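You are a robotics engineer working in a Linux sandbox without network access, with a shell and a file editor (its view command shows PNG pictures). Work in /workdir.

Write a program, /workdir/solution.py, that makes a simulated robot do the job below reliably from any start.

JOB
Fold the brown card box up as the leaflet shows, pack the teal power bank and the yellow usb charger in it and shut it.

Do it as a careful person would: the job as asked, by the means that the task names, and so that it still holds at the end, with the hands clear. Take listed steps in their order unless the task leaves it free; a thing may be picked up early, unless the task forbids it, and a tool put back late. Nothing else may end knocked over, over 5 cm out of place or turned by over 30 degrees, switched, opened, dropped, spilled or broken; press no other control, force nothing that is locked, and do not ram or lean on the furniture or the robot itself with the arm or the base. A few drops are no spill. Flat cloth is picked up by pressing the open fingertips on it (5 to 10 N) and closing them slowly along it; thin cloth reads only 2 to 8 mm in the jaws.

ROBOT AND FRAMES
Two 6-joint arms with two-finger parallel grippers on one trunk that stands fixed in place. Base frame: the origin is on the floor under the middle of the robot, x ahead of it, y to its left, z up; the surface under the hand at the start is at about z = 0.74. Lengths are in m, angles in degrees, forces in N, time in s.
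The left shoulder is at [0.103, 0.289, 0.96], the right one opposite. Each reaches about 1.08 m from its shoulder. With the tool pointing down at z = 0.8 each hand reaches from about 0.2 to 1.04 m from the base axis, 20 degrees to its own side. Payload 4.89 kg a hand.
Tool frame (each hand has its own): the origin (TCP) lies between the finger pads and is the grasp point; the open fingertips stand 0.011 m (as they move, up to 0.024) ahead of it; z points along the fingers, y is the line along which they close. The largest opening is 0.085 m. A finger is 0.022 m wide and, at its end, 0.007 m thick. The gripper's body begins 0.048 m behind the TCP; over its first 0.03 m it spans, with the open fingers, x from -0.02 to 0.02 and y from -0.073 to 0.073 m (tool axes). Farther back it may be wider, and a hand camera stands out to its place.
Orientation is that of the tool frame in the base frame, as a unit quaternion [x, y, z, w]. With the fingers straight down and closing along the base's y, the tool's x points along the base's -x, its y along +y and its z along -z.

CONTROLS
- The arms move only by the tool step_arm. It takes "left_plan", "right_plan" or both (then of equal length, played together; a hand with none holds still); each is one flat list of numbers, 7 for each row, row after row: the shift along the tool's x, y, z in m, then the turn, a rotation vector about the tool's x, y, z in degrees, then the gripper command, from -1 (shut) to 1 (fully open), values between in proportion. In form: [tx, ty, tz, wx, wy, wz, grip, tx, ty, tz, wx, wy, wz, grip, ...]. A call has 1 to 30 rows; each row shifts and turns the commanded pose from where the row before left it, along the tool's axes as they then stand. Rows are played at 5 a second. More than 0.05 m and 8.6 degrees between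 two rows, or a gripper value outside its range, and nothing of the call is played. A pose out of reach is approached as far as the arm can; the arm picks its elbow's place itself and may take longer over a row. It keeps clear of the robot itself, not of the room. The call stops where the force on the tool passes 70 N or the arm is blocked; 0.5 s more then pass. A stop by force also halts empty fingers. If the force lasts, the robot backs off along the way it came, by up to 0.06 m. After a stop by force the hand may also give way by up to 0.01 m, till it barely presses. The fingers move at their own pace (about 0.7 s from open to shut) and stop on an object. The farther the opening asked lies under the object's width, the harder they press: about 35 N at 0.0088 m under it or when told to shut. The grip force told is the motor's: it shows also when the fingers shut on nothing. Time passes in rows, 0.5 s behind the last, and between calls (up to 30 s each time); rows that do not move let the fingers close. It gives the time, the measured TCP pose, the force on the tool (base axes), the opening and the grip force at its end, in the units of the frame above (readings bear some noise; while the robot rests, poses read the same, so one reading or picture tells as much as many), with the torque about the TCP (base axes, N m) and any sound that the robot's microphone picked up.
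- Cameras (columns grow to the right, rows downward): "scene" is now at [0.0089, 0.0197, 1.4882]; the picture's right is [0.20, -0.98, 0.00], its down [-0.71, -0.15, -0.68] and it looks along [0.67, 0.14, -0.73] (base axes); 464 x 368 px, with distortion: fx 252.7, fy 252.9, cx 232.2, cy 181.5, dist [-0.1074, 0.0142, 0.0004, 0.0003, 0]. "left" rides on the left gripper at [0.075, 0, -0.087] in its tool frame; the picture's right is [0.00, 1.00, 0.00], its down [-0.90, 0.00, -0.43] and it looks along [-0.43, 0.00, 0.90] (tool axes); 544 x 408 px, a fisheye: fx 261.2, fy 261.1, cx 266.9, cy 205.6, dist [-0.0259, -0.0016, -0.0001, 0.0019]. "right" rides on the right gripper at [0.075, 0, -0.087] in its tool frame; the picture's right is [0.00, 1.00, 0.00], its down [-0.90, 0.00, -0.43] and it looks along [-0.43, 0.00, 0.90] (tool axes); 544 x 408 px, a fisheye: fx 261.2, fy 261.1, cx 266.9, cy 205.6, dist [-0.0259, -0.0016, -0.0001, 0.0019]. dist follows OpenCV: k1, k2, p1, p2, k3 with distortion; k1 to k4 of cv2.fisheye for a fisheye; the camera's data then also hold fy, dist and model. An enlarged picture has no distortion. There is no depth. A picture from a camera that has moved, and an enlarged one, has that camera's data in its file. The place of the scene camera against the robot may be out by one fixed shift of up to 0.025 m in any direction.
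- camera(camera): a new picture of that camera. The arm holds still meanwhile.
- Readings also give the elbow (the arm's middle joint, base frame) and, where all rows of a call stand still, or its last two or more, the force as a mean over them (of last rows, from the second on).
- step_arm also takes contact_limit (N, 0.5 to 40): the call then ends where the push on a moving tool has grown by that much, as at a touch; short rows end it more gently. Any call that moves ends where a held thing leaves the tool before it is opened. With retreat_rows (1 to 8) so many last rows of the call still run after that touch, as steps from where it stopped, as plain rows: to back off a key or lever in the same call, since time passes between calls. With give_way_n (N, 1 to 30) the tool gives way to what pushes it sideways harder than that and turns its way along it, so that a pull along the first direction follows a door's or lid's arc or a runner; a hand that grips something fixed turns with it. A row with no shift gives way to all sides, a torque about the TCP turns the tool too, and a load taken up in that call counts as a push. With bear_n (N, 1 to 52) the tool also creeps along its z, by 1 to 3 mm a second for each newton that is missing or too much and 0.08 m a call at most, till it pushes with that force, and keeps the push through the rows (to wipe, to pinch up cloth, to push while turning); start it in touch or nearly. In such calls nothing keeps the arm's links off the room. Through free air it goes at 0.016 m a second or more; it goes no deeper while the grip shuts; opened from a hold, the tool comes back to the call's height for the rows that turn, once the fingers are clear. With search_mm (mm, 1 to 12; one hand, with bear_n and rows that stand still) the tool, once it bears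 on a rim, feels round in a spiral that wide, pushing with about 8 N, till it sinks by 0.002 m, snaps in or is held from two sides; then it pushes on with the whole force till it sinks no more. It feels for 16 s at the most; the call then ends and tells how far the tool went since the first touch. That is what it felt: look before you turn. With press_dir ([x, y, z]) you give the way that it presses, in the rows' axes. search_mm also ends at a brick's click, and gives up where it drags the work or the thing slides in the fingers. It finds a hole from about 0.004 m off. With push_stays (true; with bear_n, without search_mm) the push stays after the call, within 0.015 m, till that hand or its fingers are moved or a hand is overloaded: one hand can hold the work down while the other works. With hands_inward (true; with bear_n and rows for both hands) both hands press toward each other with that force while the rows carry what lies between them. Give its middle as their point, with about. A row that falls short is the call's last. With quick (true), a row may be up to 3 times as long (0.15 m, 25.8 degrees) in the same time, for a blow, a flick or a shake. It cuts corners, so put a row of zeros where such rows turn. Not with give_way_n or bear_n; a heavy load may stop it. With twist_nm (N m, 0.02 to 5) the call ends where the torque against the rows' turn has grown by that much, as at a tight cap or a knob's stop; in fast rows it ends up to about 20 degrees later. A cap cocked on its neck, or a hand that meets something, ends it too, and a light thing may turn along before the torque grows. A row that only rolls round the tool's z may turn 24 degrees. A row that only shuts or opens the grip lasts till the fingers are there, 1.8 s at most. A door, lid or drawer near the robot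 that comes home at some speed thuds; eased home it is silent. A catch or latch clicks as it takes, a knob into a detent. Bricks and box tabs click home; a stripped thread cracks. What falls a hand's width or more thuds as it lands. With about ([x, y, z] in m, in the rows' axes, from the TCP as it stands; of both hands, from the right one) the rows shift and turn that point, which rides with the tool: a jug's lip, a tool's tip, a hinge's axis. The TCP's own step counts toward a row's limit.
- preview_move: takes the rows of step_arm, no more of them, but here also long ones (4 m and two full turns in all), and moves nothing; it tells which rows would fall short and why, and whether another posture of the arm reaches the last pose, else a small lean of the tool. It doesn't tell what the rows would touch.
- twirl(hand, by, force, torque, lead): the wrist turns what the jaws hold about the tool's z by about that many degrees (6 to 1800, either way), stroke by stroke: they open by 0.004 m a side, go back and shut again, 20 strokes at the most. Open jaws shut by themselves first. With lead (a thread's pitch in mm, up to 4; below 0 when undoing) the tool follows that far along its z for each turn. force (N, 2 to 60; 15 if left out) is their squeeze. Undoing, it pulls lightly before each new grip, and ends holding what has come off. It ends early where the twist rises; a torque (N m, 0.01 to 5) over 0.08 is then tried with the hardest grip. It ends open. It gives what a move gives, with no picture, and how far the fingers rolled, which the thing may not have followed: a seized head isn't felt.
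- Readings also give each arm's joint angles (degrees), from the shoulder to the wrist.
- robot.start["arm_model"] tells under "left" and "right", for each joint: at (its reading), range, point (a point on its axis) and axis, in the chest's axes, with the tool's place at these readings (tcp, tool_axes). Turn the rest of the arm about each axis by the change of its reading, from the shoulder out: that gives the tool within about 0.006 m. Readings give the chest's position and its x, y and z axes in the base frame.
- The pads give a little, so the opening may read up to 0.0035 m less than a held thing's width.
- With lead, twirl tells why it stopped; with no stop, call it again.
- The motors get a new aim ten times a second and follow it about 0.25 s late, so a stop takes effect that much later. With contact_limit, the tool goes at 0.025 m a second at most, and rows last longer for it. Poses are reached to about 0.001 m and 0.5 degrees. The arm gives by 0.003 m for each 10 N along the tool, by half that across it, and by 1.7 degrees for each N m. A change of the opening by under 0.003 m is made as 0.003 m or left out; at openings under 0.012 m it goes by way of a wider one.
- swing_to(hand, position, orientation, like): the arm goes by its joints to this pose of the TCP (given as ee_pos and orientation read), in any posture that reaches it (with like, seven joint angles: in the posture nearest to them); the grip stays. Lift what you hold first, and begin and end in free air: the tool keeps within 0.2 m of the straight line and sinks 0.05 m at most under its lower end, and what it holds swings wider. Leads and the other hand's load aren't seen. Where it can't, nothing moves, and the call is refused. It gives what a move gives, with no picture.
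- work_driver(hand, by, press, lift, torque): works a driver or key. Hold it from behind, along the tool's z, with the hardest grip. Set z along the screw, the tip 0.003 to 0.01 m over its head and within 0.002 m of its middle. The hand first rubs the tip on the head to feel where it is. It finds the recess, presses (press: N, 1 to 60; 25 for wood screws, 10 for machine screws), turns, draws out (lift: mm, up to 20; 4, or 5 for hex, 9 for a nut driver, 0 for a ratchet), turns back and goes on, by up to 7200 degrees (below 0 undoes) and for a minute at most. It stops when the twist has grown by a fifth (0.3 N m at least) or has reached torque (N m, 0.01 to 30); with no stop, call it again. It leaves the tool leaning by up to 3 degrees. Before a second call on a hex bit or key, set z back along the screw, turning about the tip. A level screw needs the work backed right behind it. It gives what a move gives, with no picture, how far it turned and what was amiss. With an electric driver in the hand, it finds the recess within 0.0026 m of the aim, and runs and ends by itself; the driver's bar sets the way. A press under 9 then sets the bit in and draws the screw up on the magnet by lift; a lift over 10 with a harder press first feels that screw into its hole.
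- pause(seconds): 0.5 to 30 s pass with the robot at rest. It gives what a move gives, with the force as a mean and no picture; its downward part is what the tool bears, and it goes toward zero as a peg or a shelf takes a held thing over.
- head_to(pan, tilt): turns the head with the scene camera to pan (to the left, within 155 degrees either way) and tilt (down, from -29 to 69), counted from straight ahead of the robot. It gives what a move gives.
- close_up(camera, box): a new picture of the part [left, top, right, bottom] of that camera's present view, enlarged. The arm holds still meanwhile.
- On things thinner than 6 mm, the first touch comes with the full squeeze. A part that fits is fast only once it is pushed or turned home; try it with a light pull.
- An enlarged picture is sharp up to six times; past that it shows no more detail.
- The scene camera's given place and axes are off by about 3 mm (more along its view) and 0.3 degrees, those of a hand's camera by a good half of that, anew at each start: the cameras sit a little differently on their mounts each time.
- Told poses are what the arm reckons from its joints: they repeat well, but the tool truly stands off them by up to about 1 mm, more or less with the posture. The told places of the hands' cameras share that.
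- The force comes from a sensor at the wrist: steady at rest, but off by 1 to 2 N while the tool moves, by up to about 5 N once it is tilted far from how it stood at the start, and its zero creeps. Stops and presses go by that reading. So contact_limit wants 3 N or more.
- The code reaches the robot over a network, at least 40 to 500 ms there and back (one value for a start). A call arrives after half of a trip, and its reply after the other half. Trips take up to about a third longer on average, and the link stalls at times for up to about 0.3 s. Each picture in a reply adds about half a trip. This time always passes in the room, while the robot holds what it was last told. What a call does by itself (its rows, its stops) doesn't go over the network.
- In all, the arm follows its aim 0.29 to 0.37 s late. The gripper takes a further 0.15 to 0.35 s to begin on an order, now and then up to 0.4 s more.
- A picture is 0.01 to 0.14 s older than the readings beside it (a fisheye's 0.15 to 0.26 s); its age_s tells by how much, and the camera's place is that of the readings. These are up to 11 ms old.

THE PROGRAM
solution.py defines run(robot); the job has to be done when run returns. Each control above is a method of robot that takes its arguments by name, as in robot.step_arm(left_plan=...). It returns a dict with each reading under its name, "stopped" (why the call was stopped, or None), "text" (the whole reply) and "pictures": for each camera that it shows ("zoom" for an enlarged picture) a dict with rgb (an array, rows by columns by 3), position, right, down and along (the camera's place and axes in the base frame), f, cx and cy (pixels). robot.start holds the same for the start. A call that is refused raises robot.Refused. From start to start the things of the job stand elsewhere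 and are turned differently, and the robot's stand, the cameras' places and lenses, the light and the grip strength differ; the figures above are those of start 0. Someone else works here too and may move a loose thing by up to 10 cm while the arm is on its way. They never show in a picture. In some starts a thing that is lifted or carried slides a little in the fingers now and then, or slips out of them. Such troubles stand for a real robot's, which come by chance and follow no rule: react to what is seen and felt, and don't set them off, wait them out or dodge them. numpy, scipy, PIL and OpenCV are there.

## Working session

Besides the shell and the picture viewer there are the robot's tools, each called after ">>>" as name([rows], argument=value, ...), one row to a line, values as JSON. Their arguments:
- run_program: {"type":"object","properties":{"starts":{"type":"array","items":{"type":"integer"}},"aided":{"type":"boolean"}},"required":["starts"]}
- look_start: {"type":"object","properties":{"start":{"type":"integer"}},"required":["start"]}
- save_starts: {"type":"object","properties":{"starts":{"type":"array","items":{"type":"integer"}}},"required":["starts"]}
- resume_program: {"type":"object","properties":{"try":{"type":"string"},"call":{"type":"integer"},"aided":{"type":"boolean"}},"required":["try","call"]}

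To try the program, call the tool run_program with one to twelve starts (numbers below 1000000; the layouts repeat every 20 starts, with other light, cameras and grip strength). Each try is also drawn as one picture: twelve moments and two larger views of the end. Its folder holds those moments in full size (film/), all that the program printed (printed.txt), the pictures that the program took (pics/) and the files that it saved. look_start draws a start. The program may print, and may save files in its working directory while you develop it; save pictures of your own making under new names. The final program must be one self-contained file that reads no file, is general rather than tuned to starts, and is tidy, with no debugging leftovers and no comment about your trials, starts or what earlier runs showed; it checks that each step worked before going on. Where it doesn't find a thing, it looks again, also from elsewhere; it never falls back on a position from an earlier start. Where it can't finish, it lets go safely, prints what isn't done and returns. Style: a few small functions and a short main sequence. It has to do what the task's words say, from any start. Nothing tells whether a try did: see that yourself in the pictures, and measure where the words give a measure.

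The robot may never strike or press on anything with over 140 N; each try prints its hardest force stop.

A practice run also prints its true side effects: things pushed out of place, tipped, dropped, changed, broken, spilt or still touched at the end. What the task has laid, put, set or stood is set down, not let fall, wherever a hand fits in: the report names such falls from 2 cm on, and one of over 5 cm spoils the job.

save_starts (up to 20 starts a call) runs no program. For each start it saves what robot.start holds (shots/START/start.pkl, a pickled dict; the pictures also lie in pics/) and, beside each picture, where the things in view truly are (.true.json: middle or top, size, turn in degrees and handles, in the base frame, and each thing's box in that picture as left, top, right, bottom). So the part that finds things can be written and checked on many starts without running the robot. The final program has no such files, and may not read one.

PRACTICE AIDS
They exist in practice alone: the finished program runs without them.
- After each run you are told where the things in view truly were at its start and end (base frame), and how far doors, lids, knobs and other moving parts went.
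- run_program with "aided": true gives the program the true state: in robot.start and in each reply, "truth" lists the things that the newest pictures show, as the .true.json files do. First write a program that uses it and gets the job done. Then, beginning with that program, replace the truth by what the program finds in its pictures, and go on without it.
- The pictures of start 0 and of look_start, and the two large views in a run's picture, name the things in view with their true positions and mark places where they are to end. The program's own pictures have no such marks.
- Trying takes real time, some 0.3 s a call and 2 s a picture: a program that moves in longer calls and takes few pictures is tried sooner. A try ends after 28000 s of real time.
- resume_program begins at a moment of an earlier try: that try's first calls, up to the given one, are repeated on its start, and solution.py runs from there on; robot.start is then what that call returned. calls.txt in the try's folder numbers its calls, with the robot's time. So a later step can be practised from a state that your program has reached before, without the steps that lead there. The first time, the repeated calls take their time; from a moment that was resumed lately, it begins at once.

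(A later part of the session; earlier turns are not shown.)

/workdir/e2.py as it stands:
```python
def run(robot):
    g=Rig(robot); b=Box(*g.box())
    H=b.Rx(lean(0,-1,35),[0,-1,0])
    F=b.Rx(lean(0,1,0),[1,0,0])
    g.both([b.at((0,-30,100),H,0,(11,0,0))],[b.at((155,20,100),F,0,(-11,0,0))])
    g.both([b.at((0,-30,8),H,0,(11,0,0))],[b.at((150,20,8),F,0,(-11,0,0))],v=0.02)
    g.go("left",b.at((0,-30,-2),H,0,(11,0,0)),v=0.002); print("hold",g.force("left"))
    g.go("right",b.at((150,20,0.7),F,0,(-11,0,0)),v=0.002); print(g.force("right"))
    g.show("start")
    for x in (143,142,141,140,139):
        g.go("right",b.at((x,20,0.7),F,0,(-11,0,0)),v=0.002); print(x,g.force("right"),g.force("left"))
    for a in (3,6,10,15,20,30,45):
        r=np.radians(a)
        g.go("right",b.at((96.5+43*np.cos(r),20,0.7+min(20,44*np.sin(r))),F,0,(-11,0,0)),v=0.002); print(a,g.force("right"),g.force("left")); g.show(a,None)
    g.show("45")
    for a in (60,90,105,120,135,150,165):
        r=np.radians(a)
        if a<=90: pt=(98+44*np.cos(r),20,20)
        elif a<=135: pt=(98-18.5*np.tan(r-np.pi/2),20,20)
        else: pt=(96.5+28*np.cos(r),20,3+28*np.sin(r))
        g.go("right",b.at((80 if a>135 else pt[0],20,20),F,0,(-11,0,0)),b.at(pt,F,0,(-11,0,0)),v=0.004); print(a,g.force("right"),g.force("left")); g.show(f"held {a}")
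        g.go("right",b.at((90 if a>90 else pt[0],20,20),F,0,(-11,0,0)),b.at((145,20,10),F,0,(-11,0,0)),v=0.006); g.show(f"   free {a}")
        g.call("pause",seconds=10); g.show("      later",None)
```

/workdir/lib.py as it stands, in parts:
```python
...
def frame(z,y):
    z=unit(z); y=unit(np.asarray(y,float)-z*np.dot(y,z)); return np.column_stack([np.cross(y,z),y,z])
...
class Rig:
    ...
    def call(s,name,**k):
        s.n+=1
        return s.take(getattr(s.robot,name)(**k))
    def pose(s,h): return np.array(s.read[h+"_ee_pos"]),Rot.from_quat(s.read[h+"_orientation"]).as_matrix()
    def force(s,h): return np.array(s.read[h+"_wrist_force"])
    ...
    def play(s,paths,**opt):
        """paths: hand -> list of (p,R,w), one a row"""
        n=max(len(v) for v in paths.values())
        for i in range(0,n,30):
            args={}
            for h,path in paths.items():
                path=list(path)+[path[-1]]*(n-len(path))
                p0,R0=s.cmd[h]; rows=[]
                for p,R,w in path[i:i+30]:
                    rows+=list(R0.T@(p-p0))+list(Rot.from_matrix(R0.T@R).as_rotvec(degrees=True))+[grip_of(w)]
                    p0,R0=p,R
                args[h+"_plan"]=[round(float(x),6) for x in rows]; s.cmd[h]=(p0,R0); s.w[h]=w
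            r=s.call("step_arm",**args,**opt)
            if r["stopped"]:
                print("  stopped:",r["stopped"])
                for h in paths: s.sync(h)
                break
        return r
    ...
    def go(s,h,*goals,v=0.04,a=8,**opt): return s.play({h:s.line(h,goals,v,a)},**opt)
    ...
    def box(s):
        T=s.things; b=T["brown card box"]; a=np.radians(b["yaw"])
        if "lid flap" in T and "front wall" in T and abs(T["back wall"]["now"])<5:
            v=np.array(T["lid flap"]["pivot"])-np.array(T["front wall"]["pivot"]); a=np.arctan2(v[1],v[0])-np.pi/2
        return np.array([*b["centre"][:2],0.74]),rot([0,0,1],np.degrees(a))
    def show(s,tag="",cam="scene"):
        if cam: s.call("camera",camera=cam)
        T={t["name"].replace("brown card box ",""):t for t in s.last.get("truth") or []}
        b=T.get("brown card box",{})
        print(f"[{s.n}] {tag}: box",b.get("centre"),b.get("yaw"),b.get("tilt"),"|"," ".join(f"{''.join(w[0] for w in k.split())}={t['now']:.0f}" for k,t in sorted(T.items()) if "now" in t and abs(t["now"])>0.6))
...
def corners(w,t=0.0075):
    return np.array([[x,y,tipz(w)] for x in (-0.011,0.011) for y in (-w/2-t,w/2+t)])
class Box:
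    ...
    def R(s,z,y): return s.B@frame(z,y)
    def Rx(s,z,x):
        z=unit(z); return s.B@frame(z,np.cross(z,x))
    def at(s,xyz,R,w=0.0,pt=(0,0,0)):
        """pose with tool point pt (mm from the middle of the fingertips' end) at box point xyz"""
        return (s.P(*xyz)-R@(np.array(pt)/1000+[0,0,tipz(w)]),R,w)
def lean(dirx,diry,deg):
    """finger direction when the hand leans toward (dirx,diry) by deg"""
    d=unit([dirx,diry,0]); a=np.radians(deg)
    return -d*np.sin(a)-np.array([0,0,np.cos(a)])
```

>>> run_program(starts=[2], aided=true)

```text
start 2: the program ran to its end; ended at 63 s after 46 calls; force stops 0; side effects: set box is still touched; picture: runs/006_start2/film.png
truly, at the start (base frame, m): brown card box middle [0.596, 0.05, 0.741], turned 176.0 degrees; teal power bank middle [0.582, 0.302, 0.751], turned -12.0 degrees; brown card box inside top [0.595, 0.048, 0.743], turned 176.0 degrees; yellow usb charger middle [0.497, -0.273, 0.751], turned 12.0 degrees; brown card box lid flap middle [0.579, -0.195, 0.741], turned to 0.0 degrees (shut 90.0, open 0.0); brown card box lid middle [0.584, -0.118, 0.741], turned to -0.0 degrees (shut 90.0, open 0.0); brown card box inner wall middle [0.605, 0.188, 0.741], turned to 0.0 degrees (shut 90.0, open 0.0); brown card box right lid wing middle [0.475, -0.113, 0.741], turned to 0.0 degrees (shut 90.0, open 0.0); brown card box left lid wing middle [0.692, -0.128, 0.741], turned to 0.0 degrees (shut 90.0, open 0.0); brown card box wall top middle [0.603, 0.162, 0.741], turned to -0.0 degrees (shut 90.0, open 0.0); brown card box left front ear middle [0.72, 0.131, 0.741], turned to -0.0 degrees (shut 90.0, open 0.0); brown card box back wall middle [0.59, -0.037, 0.741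], turned to -0.0 degrees (shut 90.0, open 0.0); brown card box front wall middle [0.601, 0.137, 0.741], turned to -0.0 degrees (shut 90.0, open 0.0); brown card box right back ear middle [0.471, -0.028, 0.741], turned to 0.0 degrees (shut 90.0, open 0.0); brown card box left back ear middle [0.708, -0.044, 0.741], turned to 0.0 degrees (shut 90.0, open 0.0); brown card box right front ear middle [0.483, 0.147, 0.741], turned to -0.0 degrees (shut 90.0, open 0.0)
truly, at the end (base frame, m): brown card box middle [0.596, 0.05, 0.741], turned 176.0 degrees; teal power bank middle [0.582, 0.302, 0.751], turned -12.0 degrees; brown card box inside top [0.596, 0.048, 0.743], turned 176.0 degrees; yellow usb charger middle [0.497, -0.273, 0.751], turned 12.0 degrees; brown card box front wall middle [0.602, 0.136, 0.741], turned to 0.0 degrees (shut 90.0, open 0.0); brown card box wall top middle [0.604, 0.162, 0.741], turned to -0.0 degrees (shut 90.0, open 0.0); brown card box inner wall middle [0.606, 0.188, 0.741], turned to -0.0 degrees (shut 90.0, open 0.0); brown card box back wall middle [0.591, -0.037, 0.741], turned to 0.0 degrees (shut 90.0, open 0.0); brown card box left side middle [0.715, 0.042, 0.741], turned to 0.0 degrees (shut 90.0, open 0.0); brown card box right side middle [0.477, 0.058, 0.741], turned to 0.0 degrees (shut 90.0, open 0.0); brown card box left front ear middle [0.721, 0.131, 0.742], turned to 0.0 degrees (shut 90.0, open 0.0); brown card box right front ear middle [0.484, 0.147, 0.742], turned to 0.0 degrees (shut 90.0, open 0.0); brown card box right back ear middle [0.472, -0.028, 0.742], turned to 0.0 degrees (shut 90.0, open 0.0); brown card box left back ear middle [0.709, -0.044, 0.742], turned to 0.0 degrees (shut 90.0, open 0.0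); brown card box right lid wing middle [0.476, -0.113, 0.741], turned to 0.0 degrees (shut 90.0, open 0.0); brown card box lid middle [0.585, -0.118, 0.741], turned to -0.0 degrees (shut 90.0, open 0.0)
truly, parts that move: brown card box lid flap turns from 90 (shut) to 0 (open) degrees: 0 at the start, 0 to 0 on the way, 0 at the end; brown card box lid turns from 90 (shut) to 0 (open) degrees: -0 at the start, -0 to -0 on the way, -0 at the end; brown card box inner wall turns from 90 (shut) to 0 (open) degrees: 0 at the start, 0 to 0 on the way, -0 at the end; brown card box right lid wing turns from 90 (shut) to 0 (open) degrees: 0 at the start, 0 to 0 on the way, 0 at the end; brown card box left lid wing turns from 90 (shut) to 0 (open) degrees: 0 at the start, 0 to 0 on the way, 0 at the end; brown card box wall top turns from 90 (shut) to 0 (open) degrees: -0 at the start, -0 to -0 on the way, -0 at the end; brown card box left front ear turns from 90 (shut) to 0 (open) degrees: -0 at the start, -0 to -0 on the way, 0 at the end; brown card box back wall turns from 90 (shut) to 0 (open) degrees: -0 at the start, -0 to -0 on the way, 0 at the end
hold [-5.6 -2.5 24. ]
[4] pad: box [0.596, 0.05, 0.741] 176.0 0 | 
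143 [ 1.3 -0.1 -1.1] [-101.1   29.4   16.7] 0.0
141 [ 0.7 -0.7 -1. ] [-99.5  29.6  16.9] 0.0
139 [2.4 0.1 0.8] [-97.8  29.6  18. ] -0.0
137 [ 2.9 -0.2  2.3] [-96.   29.9  18.2] -0.0
1 [ 3.  -0.1  1.4] [-95.1  30.2  18.2] -0.0
2 [2.4 0.  1.9] [-95.   30.2  18.2] -0.0
3 [ 1.1  0.  -0.6] [-94.8  30.1  18.9] 0.0
4 [ 1.1 -0.3 -0.8] [-95.4  30.1  19.6] 0.0
5 [ 1.4 -0.5 -1. ] [-95.2  29.9  20. ] 0.0
6 [ 1.5 -0.6 -0.8] [-94.8  30.   21.4] 0.0
7 [ 1.2 -0.3 -1. ] [-95.2  30.   21.9] 0.0
8 [ 1.3 -0.1 -1.1] [-94.6  29.8  22.7] 0.0
10 [ 1.3 -0.7 -0.5] [-94.7  29.8  24.8] 0.0
12 [ 1.3 -0.2 -0.9] [-94.2  29.6  26.2] 0.0
15 [ 0.9  0.1 -1.1] [-94.1  29.8  27.7] 0.0
20 [ 0.6  0.5 -1.5] [-92.9  30.1  31.5] 0.0
30 [ 1.1 -0.1 -1.7] [-89.6  29.3  36.9] 0.0
45 [ 0.8  0.4 -0.4] [-83.5  29.7  37. ] 0.0
free [ 0.4  0.4 -1.6] [-108.2   30.1  115.4] 0.0
[26] back: box [0.596, 0.05, 0.741] 176.0 0 | 
143 [-0.3  0.4 -1. ] [153.   29.8  24.4] 0.0
141 [-0.9 -0.2  0.6] [150.6  29.2  24.4] 0.0
139 [-0.4  1.1  0.3] [148.8  30.1  24.6] -0.0
137 [-2.8  0.3  3.8] [147.   29.6  26.4] -0.0
1 [-1.9  1.   2.3] [146.5  29.6  26.5] -0.0
2 [-1.9  1.   2.3] [146.5  29.6  26.5] -0.0
3 [-0.1  0.4  0.2] [146.8  29.7  26.8] -0.0
4 [-0.4  1.  -0.4] [146.6  29.7  27.3] -0.0
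5 [-0.2  0.1  0.3] [146.   29.9  28.5] -0.0
6 [-0.1  0.5 -0.1] [146.4  30.   28.8] -0.0
7 [-0.4  0.8 -0.6] [146.8  29.9  30.2] -0.0
8 [-0.3  0.4 -0.3] [146.4  29.9  30.3] 0.0
10 [-0.1  0.6 -0.9] [145.9  30.1  31.7] 0.0
12 [-0.7  0.1 -0.8] [145.2  29.8  33.2] 0.0
15 [-0.2  0.1 -0.7] [144.9  29.9  35.6] 0.0
20 [ 0.1  0.5 -0.9] [144.1  29.8  39.5] 0.0
30 [-0.4  0.  -0.7] [141.5  29.5  44.8] 0.0
45 [-0.2  0.3 -0.3] [135.1  29.4  43.9] 0.0
free [-0.3 -0.1 -0.9] [159.4  29.7 123.2] 0.0
```

```bash
cd /workdir; cat > e5.py <<'E'
def run(robot):
    g=Rig(robot)
    g.go("left",([0.5,0.45,1.0],None,0))
    xy=np.array([0.58,-0.40,0.74])
    for plane in "xy":
      for a in (0,5,10,20,30,45,55):
        if plane=="x": R=frame(lean(-1,0,a),[0,1,0]); 
        else: R=frame(lean(0,-1,a),[0,1,0])
        if plane=="x": R=frame(lean(0,-1,a),[1,0,0])
        if plane=="x" and R[2,0]<0 : R=frame(lean(0,-1,a),[-1,0,0])
        if plane=="x" and a==0: R=frame(lean(0,-1,a),[-1,0,0]) if frame(lean(0,-1,5),[-1,0,0])[2,0]>0 else frame(lean(0,-1,a),[1,0,0])
        low=(corners(0)@R.T)[:,2].min()
        g.go("right",(xy+[0,0,0.03-low],R,0)); g.go("right",(xy+[0,0,0.004-low],R,0))
        r=g.go("right",(xy+[0,0,-0.008-low],R,0),v=0.001,contact_limit=4)
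        p=g.pose("right")[0]; g.go("right",(p+[0,0,-0.0015],))
        p,Rm=g.pose("right"); low=(corners(0)@Rm.T)[:,2].min()
        print(plane,a,round(np.degrees(np.arccos(-Rm[2,2])),1),g.force("right"),"corner z",round((p[2]+low-0.74)*1000,2),"tcp z",round((p[2]-0.74)*1000,2))
        g.go("right",(p+[0,0,0.04],))
E
sed -i 's/print("  stopped:",r\["stopped"\])/("contact_limit" in opt) or print("  stopped:",r["stopped"])/' lib.py; ./mk e5.py
```

```text
(no output)
```

>>> run_program(starts=[2])

```text
start 2: the program ran to its end; ended at 90 s after 71 calls; force stops 0; side effects: none; picture: runs/007_start2/film.png
truly, at the start (base frame, m): brown card box middle [0.596, 0.05, 0.741], turned 176.0 degrees; teal power bank middle [0.582, 0.302, 0.751], turned -12.0 degrees; brown card box inside top [0.595, 0.048, 0.743], turned 176.0 degrees; yellow usb charger middle [0.497, -0.273, 0.751], turned 12.0 degrees; brown card box lid flap middle [0.579, -0.195, 0.741], turned to 0.0 degrees (shut 90.0, open 0.0); brown card box lid middle [0.584, -0.118, 0.741], turned to -0.0 degrees (shut 90.0, open 0.0); brown card box inner wall middle [0.605, 0.188, 0.741], turned to 0.0 degrees (shut 90.0, open 0.0); brown card box right lid wing middle [0.475, -0.113, 0.741], turned to 0.0 degrees (shut 90.0, open 0.0); brown card box left lid wing middle [0.692, -0.128, 0.741], turned to 0.0 degrees (shut 90.0, open 0.0); brown card box wall top middle [0.603, 0.162, 0.741], turned to -0.0 degrees (shut 90.0, open 0.0); brown card box left front ear middle [0.72, 0.131, 0.741], turned to -0.0 degrees (shut 90.0, open 0.0); brown card box back wall middle [0.59, -0.037, 0.741], turned to -0.0 degrees (shut 90.0, open 0.0); brown card box front wall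 middle [0.601, 0.137, 0.741], turned to -0.0 degrees (shut 90.0, open 0.0); brown card box right back ear middle [0.471, -0.028, 0.741], turned to 0.0 degrees (shut 90.0, open 0.0); brown card box left back ear middle [0.708, -0.044, 0.741], turned to 0.0 degrees (shut 90.0, open 0.0); brown card box right front ear middle [0.483, 0.147, 0.741], turned to -0.0 degrees (shut 90.0, open 0.0)
truly, at the end (base frame, m): brown card box middle [0.596, 0.05, 0.741], turned 176.0 degrees; teal power bank middle [0.582, 0.302, 0.751], turned -12.0 degrees; brown card box inside top [0.595, 0.048, 0.743], turned 176.0 degrees; yellow usb charger middle [0.497, -0.273, 0.751], turned 12.0 degrees; brown card box lid flap middle [0.579, -0.195, 0.741], turned to 0.0 degrees (shut 90.0, open 0.0); brown card box lid middle [0.584, -0.118, 0.741], turned to -0.0 degrees (shut 90.0, open 0.0); brown card box left lid wing middle [0.692, -0.128, 0.741], turned to 0.0 degrees (shut 90.0, open 0.0); brown card box right lid wing middle [0.475, -0.113, 0.741], turned to 0.0 degrees (shut 90.0, open 0.0); brown card box back wall middle [0.59, -0.037, 0.741], turned to -0.0 degrees (shut 90.0, open 0.0); brown card box inner wall middle [0.605, 0.188, 0.741], turned to 0.0 degrees (shut 90.0, open 0.0); brown card box left back ear middle [0.708, -0.044, 0.741], turned to 0.0 degrees (shut 90.0, open 0.0); brown card box right back ear middle [0.471, -0.028, 0.741], turned to 0.0 degrees (shut 90.0, open 0.0); brown card box right front ear middle [0.483, 0.147, 0.741], turned to -0.0 degrees (shut 90.0, open 0.0); brown card box wall top middle [0.603, 0.162, 0.741], turned to -0.0 degrees (shut 90.0, open 0.0); brown card box front wall middle [0.601, 0.137, 0.741], turned to -0.0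 degrees (shut 90.0, open 0.0)
truly, parts that move: brown card box lid flap turns from 90 (shut) to 0 (open) degrees: 0 at the start, 0 to 0 on the way, 0 at the end; brown card box lid turns from 90 (shut) to 0 (open) degrees: -0 at the start, -0 to -0 on the way, -0 at the end; brown card box inner wall turns from 90 (shut) to 0 (open) degrees: 0 at the start, 0 to 0 on the way, 0 at the end; brown card box right lid wing turns from 90 (shut) to 0 (open) degrees: 0 at the start, 0 to 0 on the way, 0 at the end; brown card box left lid wing turns from 90 (shut) to 0 (open) degrees: 0 at the start, 0 to 0 on the way, 0 at the end; brown card box wall top turns from 90 (shut) to 0 (open) degrees: -0 at the start, -0 to -0 on the way, -0 at the end; brown card box left front ear turns from 90 (shut) to 0 (open) degrees: -0 at the start, -0 to -0 on the way, -0 at the end; brown card box back wall turns from 90 (shut) to 0 (open) degrees: -0 at the start, -0 to -0 on the way, -0 at the end
x 0 0.2 [0.4 0.  2.9] corner z 0.36 tcp z 24.0
x 5 5.0 [-0.5  0.   2.1] corner z 0.39 tcp z 24.9
x 10 9.8 [-0.5  0.1  2.7] corner z 0.34 tcp z 25.5
x 20 20.2 [-1.   0.   1.9] corner z 0.33 tcp z 26.3
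x 30 30.1 [-0.8  0.4  4.6] corner z 0.35 tcp z 26.3
x 45 44.9 [-1.1  1.3  4.5] corner z 0.39 tcp z 24.9
x 55 55.3 [-0.7 -0.2  0.6] corner z 0.38 tcp z 22.9
y 0 0.3 [-1.3  0.1  5.8] corner z 0.42 tcp z 24.1
y 5 4.9 [-0.2  0.9  2.6] corner z -0.02 tcp z 24.2
y 10 10.2 [-1.   0.5  2.1] corner z -0.29 tcp z 24.3
y 20 19.9 [-0.1  0.7  1.8] corner z -1.07 tcp z 23.7
y 30 29.9 [-1.1  1.1  1.2] corner z -1.14 tcp z 23.1
y 45 45.0 [-1.3  0.3  1.2] corner z -1.74 tcp z 20.3
y 55 55.0 [-1.1  0.3  1.4] corner z -0.6 tcp z 19.1
```

```bash
cd /workdir
cat > e6.py <<'E'
def run(robot):
    g=Rig(robot); b=Box(*g.box())
    H=b.Rx(lean(0,-1,35),[0,-1,0])
    g.go("left",b.at((0,-30,100),H,0,(11,0,0)),b.at((0,-30,8),H,0,(11,0,0)))
    g.go("left",b.at((0,-30,-7),H,0,(11,0,0)),v=0.002); print("hold",g.force("left"))
    def rep(t,k): print(t,g.force("right"),(b.B.T@(g.pose("right")[0]-b.c)*1000).round(1),g.things[k]["now"])
    for name,s,F,W,pt,z0 in (("v",1,b.Rx(lean(1,0,0),[1,0,0]),0.0,(-11,0,0),0.2),("in",-1,b.Rx(lean(-1,0,1.5),[1,0,0]),0.0,(11,0,0),0.4)):
        k="right side" if s>0 else "left side"
        g.go("right",b.at((s*150,30,100),F,W,pt)); g.show(name)
        g.go("right",b.at((s*150,30,10),F,W,pt),b.at((s*150,30,z0),F,W,pt),v=0.01)
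        for x in (143,141,139,136):
            g.go("right",b.at((s*x,30,z0),F,W,pt),v=0.002); rep(x,k)
        for a in (2,4,5,6,7,8,9,10,12,15,20,30):
            r=np.radians(a)
            g.go("right",b.at((s*(96.5+39.5*np.cos(r)),30,z0+min(20,44*np.sin(r))),F,W,pt),v=0.0004); rep(a,k)
        g.go("right",b.at((s*150,30,20),F,W,pt),b.at((s*150,30,100),F,W,pt));rep("free",k)
    F=b.Rx(lean(1,0,0),[1,0,0])
    for nm,y in (("card",170),("table",290)):
        g.go("right",b.at((-30,y,50),F),b.at((-30,y,5),F)); g.go("right",b.at((-30,y,1 if y<200 else -2),F),v=0.002)
        for x in (-28,-24,-20,-10): g.go("right",b.at((x,y,1 if y<200 else -2),F),v=0.002); rep(nm,"back wall")
        g.go("right",b.at((-10,y,50),F))
    g.go("left",b.at((0,-30,150),H,0,(11,0,0)))
    g.go("right",b.at((-30,50,50),F),b.at((-30,50,5),F)); g.go("right",b.at((-30,50,-1),F),v=0.002)
    for x in (-28,-24,-20,-10): g.go("right",b.at((x,50,-1),F),v=0.002); rep("drag","back wall"); print(g.things["brown card box"]["centre"])
E
./mk e6.py
```

```text
(no output)
```

>>> run_program(starts=[2], aided=true)

```text
start 2: the program ran to its end; ended at 101 s after 63 calls; force stops 0; side effects: set box is still touched; picture: runs/008_start2/film.png
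truly, at the start (base frame, m): brown card box middle [0.596, 0.05, 0.741], turned 176.0 degrees; teal power bank middle [0.582, 0.302, 0.751], turned -12.0 degrees; brown card box inside top [0.595, 0.048, 0.743], turned 176.0 degrees; yellow usb charger middle [0.497, -0.273, 0.751], turned 12.0 degrees; brown card box lid flap middle [0.579, -0.195, 0.741], turned to 0.0 degrees (shut 90.0, open 0.0); brown card box lid middle [0.584, -0.118, 0.741], turned to -0.0 degrees (shut 90.0, open 0.0); brown card box inner wall middle [0.605, 0.188, 0.741], turned to 0.0 degrees (shut 90.0, open 0.0); brown card box right lid wing middle [0.475, -0.113, 0.741], turned to 0.0 degrees (shut 90.0, open 0.0); brown card box left lid wing middle [0.692, -0.128, 0.741], turned to 0.0 degrees (shut 90.0, open 0.0); brown card box wall top middle [0.603, 0.162, 0.741], turned to -0.0 degrees (shut 90.0, open 0.0); brown card box left front ear middle [0.72, 0.131, 0.741], turned to -0.0 degrees (shut 90.0, open 0.0); brown card box back wall middle [0.59, -0.037, 0.741], turned to -0.0 degrees (shut 90.0, open 0.0); brown card box front wall middle [0.601, 0.137, 0.741], turned to -0.0 degrees (shut 90.0, open 0.0); brown card box right back ear middle [0.471, -0.028, 0.741], turned to 0.0 degrees (shut 90.0, open 0.0); brown card box left back ear middle [0.708, -0.044, 0.741], turned to 0.0 degrees (shut 90.0, open 0.0); brown card box right front ear middle [0.483, 0.147, 0.741], turned to -0.0 degrees (shut 90.0, open 0.0)
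truly, at the end (base frame, m): brown card box middle [0.58, 0.052, 0.741], turned 175.0 degrees; teal power bank middle [0.582, 0.302, 0.751], turned -12.0 degrees; brown card box inside top [0.58, 0.051, 0.743], turned 175.0 degrees; yellow usb charger middle [0.497, -0.273, 0.751], turned 12.0 degrees; brown card box back wall middle [0.573, -0.034, 0.742], turned to 0.0 degrees (shut 90.0, open 0.0); brown card box left back ear middle [0.692, -0.043, 0.742], turned to 0.0 degrees (shut 90.0, open 0.0); brown card box left side middle [0.699, 0.043, 0.742], turned to 0.0 degrees (shut 90.0, open 0.0); brown card box lid middle [0.567, -0.115, 0.742], turned to -0.0 degrees (shut 90.0, open 0.0); brown card box front wall middle [0.587, 0.139, 0.742], turned to 0.0 degrees (shut 90.0, open 0.0); brown card box left lid wing middle [0.675, -0.127, 0.742], turned to 0.0 degrees (shut 90.0, open 0.0); brown card box right back ear middle [0.455, -0.024, 0.742], turned to 0.0 degrees (shut 90.0, open 0.0); brown card box right side middle [0.461, 0.062, 0.742], turned to 0.2 degrees (shut 90.0, open 0.0); brown card box left front ear middle [0.706, 0.132, 0.742], turned to 0.0 degrees (shut 90.0, open 0.0); brown card box wall top middle [0.589, 0.165, 0.742], turned to -0.0 degrees (shut 90.0, open 0.0); brown card box right lid wing middle [0.458, -0.11, 0.742], turned to 0.0 degrees (shut 90.0, open 0.0); brown card box inner wall middle [0.591, 0.19, 0.742], turned to -0.0 degrees (shut 90.0, open 0.0)
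truly, parts that move: brown card box lid flap turns from 90 (shut) to 0 (open) degrees: 0 at the start, 0 to 0 on the way, 0 at the end; brown card box lid turns from 90 (shut) to 0 (open) degrees: -0 at the start, -0 to -0 on the way, -0 at the end; brown card box inner wall turns from 90 (shut) to 0 (open) degrees: 0 at the start, 0 to 0 on the way, -0 at the end; brown card box right lid wing turns from 90 (shut) to 0 (open) degrees: 0 at the start, 0 to 0 on the way, 0 at the end; brown card box left lid wing turns from 90 (shut) to 0 (open) degrees: 0 at the start, 0 to 0 on the way, 0 at the end; brown card box wall top turns from 90 (shut) to 0 (open) degrees: -0 at the start, -0 to -0 on the way, -0 at the end; brown card box left front ear turns from 90 (shut) to 0 (open) degrees: -0 at the start, -0 to -0 on the way, 0 at the end; brown card box back wall turns from 90 (shut) to 0 (open) degrees: -0 at the start, -0 to -0 on the way, 0 at the end
hold [-5.6 -2.5 24. ]
[4] v: box [0.596, 0.05, 0.741] 176.0 0 | 
143 [-1.8  0.1  2.3] [154.5  29.8  24.2] 0.0
141 [-3.4  0.   1.7] [153.   29.6  23.9] -0.0
139 [-6.6  0.6  2.6] [151.9  29.9  24.1] -0.0
136 [-10.3   0.1   3.5] [150.2  29.9  24. ] -0.0
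2 [-10.7  -1.3   1.9] [149.9  29.8  24. ] -0.0
4 [-8.  -0.8 -1.6] [149.8  30.1  25.5] 1.6
5 [-7.7 -0.8 -1.6] [149.7  30.1  25.5] 1.6
6 [-7.7 -0.8 -2.1] [149.7  30.1  26.3] 2.9
7 [-7.7 -0.4 -2.2] [149.5  30.1  27.5] 4.1
8 [-7.6 -0.5 -1.7] [149.4  30.   28.1] 5.2
9 [-6.4  0.1 -2.4] [149.3  30.   29. ] 6.2
10 [-6.4  0.1 -2.2] [149.3  30.   29.6] 7.1
12 [-6.6  0.3 -2.2] [149.1  30.   31. ] 8.0
15 [ 0.3 -0.5 -1.3] [145.1  29.7  34.7] 0.2
20 [ 0.3 -0.2 -0.9] [144.7  29.6  38.8] 0.2
30 [ 0.1  0.  -0.5] [141.2  29.5  43.9] 0.2
free [ 0.4  0.8 -1. ] [160.7  29.9 123.4] 0.2
[24] in: box [0.599, 0.05, 0.741] 177.0 0 | 
143 [3.4 0.  1.1] [-155.5   29.6   24.3] -0.0
141 [7.6 0.  0.9] [-154.8   29.9   24.1] 0.0
139 [ 8.7 -1.4  0.4] [-153.9   30.3   24.1] 0.0
136 [10.7 -3.   0. ] [-152.    31.3   24.8] 0.8
2 [10.7 -3.  -0.4] [-151.8   31.2   25.7] 2.1
4 [11.  -3.4 -0.8] [-151.6   31.4   27.8] 4.4
5 [10.8 -3.4 -1.1] [-151.6   31.2   28.7] 5.4
6 [11.1 -3.  -1.5] [-151.1   31.5   29.3] 6.4
7 [11.  -3.1 -1.5] [-151.3   31.4   29.7] 7.2
8 [11.1 -3.2 -1.5] [-151.2   31.3   30.4] 7.9
9 [11.3 -3.2 -1.6] [-151.1   31.3   30.9] 8.6
10 [11.3 -3.6 -1.5] [-150.8   31.2   31.4] 9.6
12 [11.  -1.6 -1.2] [-150.6   31.1   33.6] 11.0
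15 [ 0.2 -0.2 -1.3] [-146.4   29.5   36.5] -0.0
20 [ 0.4 -0.8 -1.5] [-145.9   29.7   40.3] -0.0
30 [ 1.   0.3 -0.6] [-142.9   29.3   44.6] 0.0
free [ 0.   0.7 -0.7] [-162.5   29.6  123.6] 0.0
card [3.1 0.5 3.2] [-29.4 169.6  27.1] -0.0
card [2.8 0.6 3.2] [-25.5 169.5  27. ] -0.0
card [2.1 0.7 3. ] [-21.5 170.   27. ] -0.0
card [ 2.2 -0.5  3.3] [-11.5 169.7  26.9] -0.0
table [ 1.8 -0.6  3.4] [-29.4 289.7  24.1] 0.0
table [2.1 0.9 3.2] [-25.9 289.5  24. ] 0.0
table [ 2.  -0.3  2.6] [-21.8 289.6  23.8] 0.0
table [3.2 0.2 4.4] [-12.3 289.2  23.9] 0.0
drag [3.1 0.1 7.1] [-31.4  49.5  26.9] 0.0
[0.596, 0.051, 0.741]
drag [3.6 1.1 7.1] [-27.1  49.4  27. ] 0.0
[0.592, 0.052, 0.741]
drag [3.9 0.3 6.9] [-23.4  49.5  26.8] 0.0
[0.589, 0.052, 0.741]
drag [3.7 0.7 6.3] [-13.8  49.7  26.8] 0.0
[0.58, 0.052, 0.741]
```

```bash
cd /workdir
cat > e7.py <<'E'
def run(robot):
    g=Rig(robot); b=Box(*g.box())
    H=b.Rx(lean(0,-1,35),[0,-1,0])
    g.go("left",b.at((0,20,100),H,0,(11,0,0)),b.at((0,20,8),H,0,(11,0,0)))
    g.go("left",b.at((0,20,-1),H,0,(11,0,0)),v=0.002)
    g.go("left",b.at((50,20,-1),H,0,(11,0,0)),v=0.005); g.show("dragged")
    b=Box(*g.box())
    g.go("left",b.at((0,20,20),H,0,(11,0,0)),b.at((0,-20,20),H,0,(11,0,0)),b.at((0,-20,-7),H,0,(11,0,0)),v=0.005); print("hold",g.force("left"))
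    def rep(t,k="right side"): print(t,g.force("right"),g.things[k]["now"])
    pt=(-11,0,0)
    def arc(a,rad=34):
        r=np.radians(a); F=b.Rx(lean(1,0,np.interp(a,[0,50,90,150],[40,40,20,20])),[1,0,0])
        return b.at((96.5+rad*np.cos(r)+1.5*np.sin(r),20,1.5+rad*np.sin(r)-1.5*np.cos(r)),F,0,pt)
    F=arc(0)[1]
    g.go("right",b.at((165,20,100),F,0,pt)); g.show("")
    g.go("right",b.at((165,20,-6),F,0,pt),b.at((135,20,-6),F,0,pt),v=0.01); rep("under")
    cur=0
    for a in (10,20,30,45,60,90,105,120,135,150,165):
        g.go("right",*[arc(x,np.interp(x,[0,30],[39,34])) for x in np.linspace(cur,a,int(abs(a-cur)/5)+2)],v=0.004); rep(f"held {a}"); cur=a
        if a>=30:
            cur=max(a-60,0); 
            g.go("right",*[arc(x,np.interp(x,[0,30],[39,34])) for x in np.linspace(a,cur,int(abs(a-cur)/5)+2)],v=0.004); rep("     free")
            g.call("pause",seconds=15); rep("     later")
    g.show("end")
E
./mk e7.py
```

```text
(no output)
```

>>> run_program(starts=[2], aided=true)

```text
start 2: the program ran to its end; ended at 228 s after 38 calls; force stops 0; side effects: set box is still touched; set box right side is still touched; picture: runs/009_start2/film.png
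truly, at the start (base frame, m): brown card box middle [0.596, 0.05, 0.741], turned 176.0 degrees; teal power bank middle [0.582, 0.302, 0.751], turned -12.0 degrees; brown card box inside top [0.595, 0.048, 0.743], turned 176.0 degrees; yellow usb charger middle [0.497, -0.273, 0.751], turned 12.0 degrees; brown card box lid flap middle [0.579, -0.195, 0.741], turned to 0.0 degrees (shut 90.0, open 0.0); brown card box lid middle [0.584, -0.118, 0.741], turned to -0.0 degrees (shut 90.0, open 0.0); brown card box inner wall middle [0.605, 0.188, 0.741], turned to 0.0 degrees (shut 90.0, open 0.0); brown card box right lid wing middle [0.475, -0.113, 0.741], turned to 0.0 degrees (shut 90.0, open 0.0); brown card box left lid wing middle [0.692, -0.128, 0.741], turned to 0.0 degrees (shut 90.0, open 0.0); brown card box wall top middle [0.603, 0.162, 0.741], turned to -0.0 degrees (shut 90.0, open 0.0); brown card box left front ear middle [0.72, 0.131, 0.741], turned to -0.0 degrees (shut 90.0, open 0.0); brown card box back wall middle [0.59, -0.037, 0.741], turned to -0.0 degrees (shut 90.0, open 0.0); brown card box front wall middle [0.601, 0.137, 0.741], turned to -0.0 degrees (shut 90.0, open 0.0); brown card box right back ear middle [0.471, -0.028, 0.741], turned to 0.0 degrees (shut 90.0, open 0.0); brown card box left back ear middle [0.708, -0.044, 0.741], turned to 0.0 degrees (shut 90.0, open 0.0); brown card box right front ear middle [0.483, 0.147, 0.741], turned to -0.0 degrees (shut 90.0, open 0.0)
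truly, at the end (base frame, m): brown card box middle [0.555, 0.053, 0.741], turned 178.0 degrees; teal power bank middle [0.582, 0.302, 0.751], turned -12.0 degrees; brown card box inside top [0.555, 0.051, 0.743], turned 178.0 degrees; yellow usb charger middle [0.497, -0.273, 0.751], turned 12.0 degrees; brown card box right side middle [0.466, 0.055, 0.763], turned to 107.9 degrees (shut 90.0, open 0.0); brown card box right back ear middle [0.45, -0.026, 0.767], turned to -32.2 degrees (shut 90.0, open 0.0); brown card box front wall middle [0.558, 0.14, 0.742], turned to 0.0 degrees (shut 90.0, open 0.0); brown card box wall top middle [0.558, 0.165, 0.742], turned to -0.0 degrees (shut 90.0, open 0.0); brown card box back wall middle [0.553, -0.034, 0.741], turned to 0.0 degrees (shut 90.0, open 0.0); brown card box inner wall middle [0.559, 0.191, 0.742], turned to -0.0 degrees (shut 90.0, open 0.0); brown card box right front ear middle [0.454, 0.141, 0.768], turned to -32.2 degrees (shut 90.0, open 0.0); brown card box left side middle [0.674, 0.049, 0.742], turned to 0.0 degrees (shut 90.0, open 0.0); brown card box left front ear middle [0.677, 0.139, 0.742], turned to -0.0 degrees (shut 90.0, open 0.0); brown card box right lid wing middle [0.442, -0.115, 0.742], turned to 0.0 degrees (shut 90.0, open 0.0); brown card box left back ear middle [0.671, -0.037, 0.742], turned to 0.0 degrees (shut 90.0, open 0.0); brown card box lid middle [0.55, -0.115, 0.741], turned to -0.0 degrees (shut 90.0, open 0.0)
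truly, parts that move: brown card box lid flap turns from 90 (shut) to 0 (open) degrees: 0 at the start, 0 to 0 on the way, 0 at the end; brown card box lid turns from 90 (shut) to 0 (open) degrees: -0 at the start, -0 to -0 on the way, -0 at the end; brown card box inner wall turns from 90 (shut) to 0 (open) degrees: 0 at the start, 0 to 0 on the way, -0 at the end; brown card box right lid wing turns from 90 (shut) to 0 (open) degrees: 0 at the start, 0 to 0 on the way, 0 at the end; brown card box left lid wing turns from 90 (shut) to 0 (open) degrees: 0 at the start, 0 to 0 on the way, 0 at the end; brown card box wall top turns from 90 (shut) to 0 (open) degrees: -0 at the start, -0 to -0 on the way, -0 at the end; brown card box left front ear turns from 90 (shut) to 0 (open) degrees: -0 at the start, -0 to -0 on the way, -0 at the end; brown card box back wall turns from 90 (shut) to 0 (open) degrees: -0 at the start, -0 to -0 on the way, 0 at the end
[4] dragged: box [0.553, 0.052, 0.741] 178.0 0 | 
hold [-6.8 -0.3 27.1]
[7] : box [0.552, 0.052, 0.741] 178.0 0 | 
under [-7.7 -0.1 -0.7] 4.0
held 10 [-6.4  0.2 -2.9] 19.8
held 20 [-6.2  0.6 -2.6] 28.3
held 30 [-8.4 -1.6 -1.1] 36.2
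     free [-2.  -0.7  0.3] 15.2
     later [-2.4 -0.5  0.4] 15.2
held 45 [-5.1 -0.8 -2.7] 46.4
     free [-3.   0.   0.7] 20.8
     later [-2.6  0.1  0.7] 20.8
held 60 [-6.   0.7 -3.7] 60.6
     free [-2.5  0.2  0.4] 28.4
     later [-2.7  0.3  0.5] 28.4
held 90 [-4.3  0.6 -1.6] 92.1
     free [-2.9  0.   0.3] 45.7
     later [-2.8 -0.2  0.5] 45.7
held 105 [-5.4  0.2  0.1] 106.0
     free [-2.6  0.7 -0.2] 53.5
     later [-2.6  0.7 -0.4] 53.5
held 120 [-5.1 -0.2  0.4] 120.3
     free [-3.1  0.1 -0.1] 62.7
     later [-3.1  0.2  0. ] 63.3
held 135 [-5.3 -1.6  4. ] 135.2
     free [-2.2  0.8 -0.1] 78.4
     later [-2.3  0.8  0.1] 78.1
held 150 [-12.6  -4.8   9.5] 143.4
     free [-1.7  0.1  0.2] 93.4
     later [-1.7  0.4  0.2] 93.4
held 165 [-14.5  -6.7  16.9] 152.3
     free [-1.8 -0.2 -0.3] 107.9
     later [-1.6  0.  -0.2] 107.9
[38] end: box [0.555, 0.053, 0.741] 178.0 0 | rbe=-32 rfe=-32 rs=108
```

```bash
cd /workdir
cat > e8.py <<'E'
def run(robot):
    g=Rig(robot); b=Box(*g.box())
    H=b.Rx(lean(0,-1,35),[0,-1,0])
    g.go("left",b.at((0,0,100),H,0,(11,0,0)),b.at((0,0,8),H,0,(11,0,0)))
    g.go("left",b.at((0,0,-12),H,0,(11,0,0)),v=0.003); print("hold",g.force("left"))
    s=1;k="right side"
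    def rep(t): print(t,g.force("right"),g.things[k]["now"],g.things["brown card box"]["centre"][:2],g.things["right front ear"]["now"])
    F=b.Rx(lean(s,0,2),[1,0,0]); pt=(-11*s,0,0)
    g.go("right",b.at((s*150,0,100),F,0,pt)); g.show("")
    g.go("right",b.at((s*150,0,10),F,0,pt),b.at((s*148,0,0.7),F,0,pt),v=0.01); f0=g.force("right")
    x=141
    for i in range(6):
        g.go("right",b.at((s*x,0,0.7),F,0,pt),v=0.003); rep(x)
        n=s*(b.B.T@(g.force("right")-f0))[0]
        if n>19: break
        x-=min(6,(21-n)/2.5)
    for a in (5,10,15,20,30,40,50):
        r=np.radians(a); 
        g.go("right",b.at((s*(x-44.5*(1-np.cos(r))+6*(1-np.cos(r))),0,0.7+38.5*np.sin(r)),F,0,pt),v=0.002); rep(a)
    g.go("right",b.at((s*150,0,40),F,0,pt),b.at((s*150,0,2),F,0,pt),v=0.01); rep("free")
    b=Box(*g.box())
    def arc(a):
        r=np.radians(a)
        if a<=90: return b.at((s*(96.5+44.5*np.cos(r)+1.5*np.sin(r)),0,max(2,44.5*np.sin(r)-16)),F,0,pt)
        return b.at((s*(96.5+31*np.cos(r)+1.5*np.sin(r)),0,1.5+29*np.sin(r)-1.5*np.cos(r)),F,0,pt)
    cur=20
    for a,dw in ((90,0),(120,0),(120,0),(120,0),(120,30),(120,0),(128,0)):
        g.go("right",*[arc(x) for x in np.linspace(cur,a,12)],v=0.008); rep(f"held {a}")
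        if dw: g.call("pause",seconds=dw); rep("dwelt")
        cur=20; g.go("right",*[arc(x) for x in np.linspace(a,cur,12)],v=0.008); rep("    free")
    g.call("pause",seconds=30);g.call("pause",seconds=30); rep("later")
E
./mk e8.py
```

```text
(no output)
```

>>> run_program(starts=[2], aided=true)

```text
start 2: the program ran to its end; ended at 166 s after 34 calls; force stops 0; side effects: set box is still touched; set box right side is still touched; picture: runs/010_start2/film.png
truly, at the start (base frame, m): brown card box middle [0.596, 0.05, 0.741], turned 176.0 degrees; teal power bank middle [0.582, 0.302, 0.751], turned -12.0 degrees; brown card box inside top [0.595, 0.048, 0.743], turned 176.0 degrees; yellow usb charger middle [0.497, -0.273, 0.751], turned 12.0 degrees; brown card box lid flap middle [0.579, -0.195, 0.741], turned to 0.0 degrees (shut 90.0, open 0.0); brown card box lid middle [0.584, -0.118, 0.741], turned to -0.0 degrees (shut 90.0, open 0.0); brown card box inner wall middle [0.605, 0.188, 0.741], turned to 0.0 degrees (shut 90.0, open 0.0); brown card box right lid wing middle [0.475, -0.113, 0.741], turned to 0.0 degrees (shut 90.0, open 0.0); brown card box left lid wing middle [0.692, -0.128, 0.741], turned to 0.0 degrees (shut 90.0, open 0.0); brown card box wall top middle [0.603, 0.162, 0.741], turned to -0.0 degrees (shut 90.0, open 0.0); brown card box left front ear middle [0.72, 0.131, 0.741], turned to -0.0 degrees (shut 90.0, open 0.0); brown card box back wall middle [0.59, -0.037, 0.741], turned to -0.0 degrees (shut 90.0, open 0.0); brown card box front wall middle [0.601, 0.137, 0.741], turned to -0.0 degrees (shut 90.0, open 0.0); brown card box right back ear middle [0.471, -0.028, 0.741], turned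 to 0.0 degrees (shut 90.0, open 0.0); brown card box left back ear middle [0.708, -0.044, 0.741], turned to 0.0 degrees (shut 90.0, open 0.0); brown card box right front ear middle [0.483, 0.147, 0.741], turned to -0.0 degrees (shut 90.0, open 0.0)
truly, at the end (base frame, m): brown card box middle [0.601, 0.05, 0.741], turned 176.0 degrees; teal power bank middle [0.582, 0.302, 0.751], turned -12.0 degrees; brown card box inside top [0.601, 0.048, 0.743], turned 176.0 degrees; yellow usb charger middle [0.497, -0.273, 0.751], turned 12.0 degrees; brown card box right side middle [0.483, 0.058, 0.741], turned to -0.0 degrees (shut 90.0, open 0.0); brown card box front wall middle [0.607, 0.136, 0.742], turned to 0.0 degrees (shut 90.0, open 0.0); brown card box right front ear middle [0.489, 0.147, 0.742], turned to 0.0 degrees (shut 90.0, open 0.0); brown card box back wall middle [0.596, -0.037, 0.741], turned to 0.0 degrees (shut 90.0, open 0.0); brown card box right back ear middle [0.477, -0.028, 0.742], turned to 0.1 degrees (shut 90.0, open 0.0); brown card box wall top middle [0.609, 0.162, 0.742], turned to -0.0 degrees (shut 90.0, open 0.0); brown card box left side middle [0.72, 0.042, 0.742], turned to 0.0 degrees (shut 90.0, open 0.0); brown card box inner wall middle [0.611, 0.187, 0.742], turned to -0.0 degrees (shut 90.0, open 0.0); brown card box left front ear middle [0.726, 0.131, 0.742], turned to 0.0 degrees (shut 90.0, open 0.0); brown card box left back ear middle [0.714, -0.044, 0.742], turned to 0.1 degrees (shut 90.0, open 0.0); brown card box lid middle [0.59, -0.118, 0.741], turned to -0.0 degrees (shut 90.0, open 0.0); brown card box right lid wing middle [0.482, -0.114, 0.742], turned to 0.0 degrees (shut 90.0, open 0.0)
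truly, parts that move: brown card box lid flap turns from 90 (shut) to 0 (open) degrees: 0 at the start, 0 to 0 on the way, 0 at the end; brown card box lid turns from 90 (shut) to 0 (open) degrees: -0 at the start, -0 to -0 on the way, -0 at the end; brown card box inner wall turns from 90 (shut) to 0 (open) degrees: 0 at the start, 0 to 0 on the way, -0 at the end; brown card box right lid wing turns from 90 (shut) to 0 (open) degrees: 0 at the start, 0 to 0 on the way, 0 at the end; brown card box left lid wing turns from 90 (shut) to 0 (open) degrees: 0 at the start, 0 to 0 on the way, 0 at the end; brown card box wall top turns from 90 (shut) to 0 (open) degrees: -0 at the start, -0 to -0 on the way, -0 at the end; brown card box left front ear turns from 90 (shut) to 0 (open) degrees: -0 at the start, -0 to -0 on the way, 0 at the end; brown card box back wall turns from 90 (shut) to 0 (open) degrees: -0 at the start, -0 to -0 on the way, 0 at the end
hold [-8.9  0.2 34.8]
[4] : box [0.596, 0.05, 0.741] 176.0 0 | 
141 [-3.6 -0.5  4.8] 0.0 [0.596, 0.05] 0.0
135 [-14.1   0.4   6.2] -0.0 [0.598, 0.05] 0.0
132.88990424305086 [-16.8   1.7   7.5] -0.0 [0.599, 0.05] 0.0
131.89292145928164 [-17.3   1.8   7.8] -0.0 [0.6, 0.05] 0.0
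5 [-13.4   2.   -1. ] 0.5 [0.601, 0.05] 0.0
10 [-12.4   0.4  -1.3] 4.4 [0.601, 0.05] 0.0
15 [-14.1   0.   -1.5] 8.3 [0.601, 0.05] 0.0
20 [-13.9   2.4  -1.2] 12.6 [0.601, 0.05] 0.0
30 [-0.3 -0.1 -0.5] 0.1 [0.601, 0.05] 0.0
40 [ 0.3  0.2 -0.8] 0.1 [0.601, 0.05] 0.0
50 [-0.6  0.4 -0.6] 0.1 [0.601, 0.05] 0.0
free [ 0.4 -0.3  0. ] 0.1 [0.601, 0.05] 0.0
held 90 [-0.6  0.3 -0.2] 0.3 [0.603, 0.05] 0.0
    free [ 2.6 -0.7  4.6] -0.0 [0.603, 0.05] 0.0
held 120 [-0.1  0.3 -0.6] 0.0 [0.603, 0.05] 0.0
    free [3.9 0.2 4.2] -0.0 [0.602, 0.05] 0.0
held 120 [ 0.1 -0.1  0.3] 0.0 [0.602, 0.05] 0.0
    free [3.6 0.4 5.1] -0.0 [0.602, 0.05] 0.0
held 120 [ 0.3  0.1 -0.1] 0.0 [0.602, 0.05] 0.0
    free [ 2.6 -1.9  4.7] -0.0 [0.602, 0.05] 0.0
held 120 [-0.3  0.9 -0.6] 0.0 [0.602, 0.05] 0.0
dwelt [-0.4  0.6 -0.5] 0.0 [0.602, 0.05] 0.0
    free [ 3.1 -1.4  5.1] -0.0 [0.602, 0.05] 0.0
held 120 [-0.4  0.4 -0.4] 0.0 [0.602, 0.05] 0.0
    free [2.4 1.  3.9] -0.0 [0.602, 0.05] 0.0
held 128 [-0.9 -0.1  0. ] 0.0 [0.602, 0.05] 0.0
    free [ 1.4 -1.7  4.5] -0.0 [0.602, 0.05] 0.0
later [ 1.  -0.9  5. ] -0.0 [0.601, 0.05] 0.0
```

```bash
cd /workdir
cat > e9.py <<'E'
def run(robot):
    g=Rig(robot); b=Box(*g.box())
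    T=g.things; p=g.call("camera",camera="scene")
    H=b.Rx(lean(0,-1,35),[0,-1,0])
    g.go("left",b.at((0,20,100),H,0,(11,0,0)),b.at((0,20,8),H,0,(11,0,0)))
    g.go("left",b.at((0,20,-1),H,0,(11,0,0)),v=0.002)
    g.go("left",b.at((50,20,-1),H,0,(11,0,0)),v=0.005); g.show("dragged")
    b=Box(*g.box())
    g.go("left",b.at((50-50,20,20),H,0,(11,0,0)),b.at((0,-20,20),H,0,(11,0,0)),b.at((0,-20,-7),H,0,(11,0,0)),v=0.005); print("hold",g.force("left"))
    def rep(t,k="right side"): print(t,g.force("right"),g.things[k]["now"],g.things["right front ear"]["now"])
    pt=(-11,0,0)
    def arc(a):
        rad=np.interp(a,[0,30],[39,34])
        r=np.radians(a); F=b.Rx(lean(1,0,np.interp(a,[0,40,60],[40,40,20])),[1,0,0])
        return b.at((96.5+rad*np.cos(r)+1.5*np.sin(r),20,1.5+rad*np.sin(r)-1.5*np.cos(r)),F,0,pt)
    F=arc(0)[1]
    g.go("right",b.at((170,20,100),F,0,pt)); g.show("")
    g.go("right",b.at((170,20,-6),F,0,pt),b.at((139,20,-6),F,0,pt),v=0.01); rep("under")
    cur=0
    for a,dw in ((90,0),(120,0),(120,0),(120,0),(120,30),(120,0),(126,0),(132,0),(138,0),(150,0)):
        g.go("right",*[arc(x) for x in np.linspace(cur,a,15)],v=0.008); rep(f"held {a}")
        if dw: g.call("pause",seconds=dw); rep("dwelt")
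        cur=30; g.go("right",*[arc(x) for x in np.linspace(a,cur,12)],v=0.008); rep("    free")
    g.call("pause",seconds=30);g.call("pause",seconds=30); rep("later")
E
./mk e9.py
```

```text
(no output)
```

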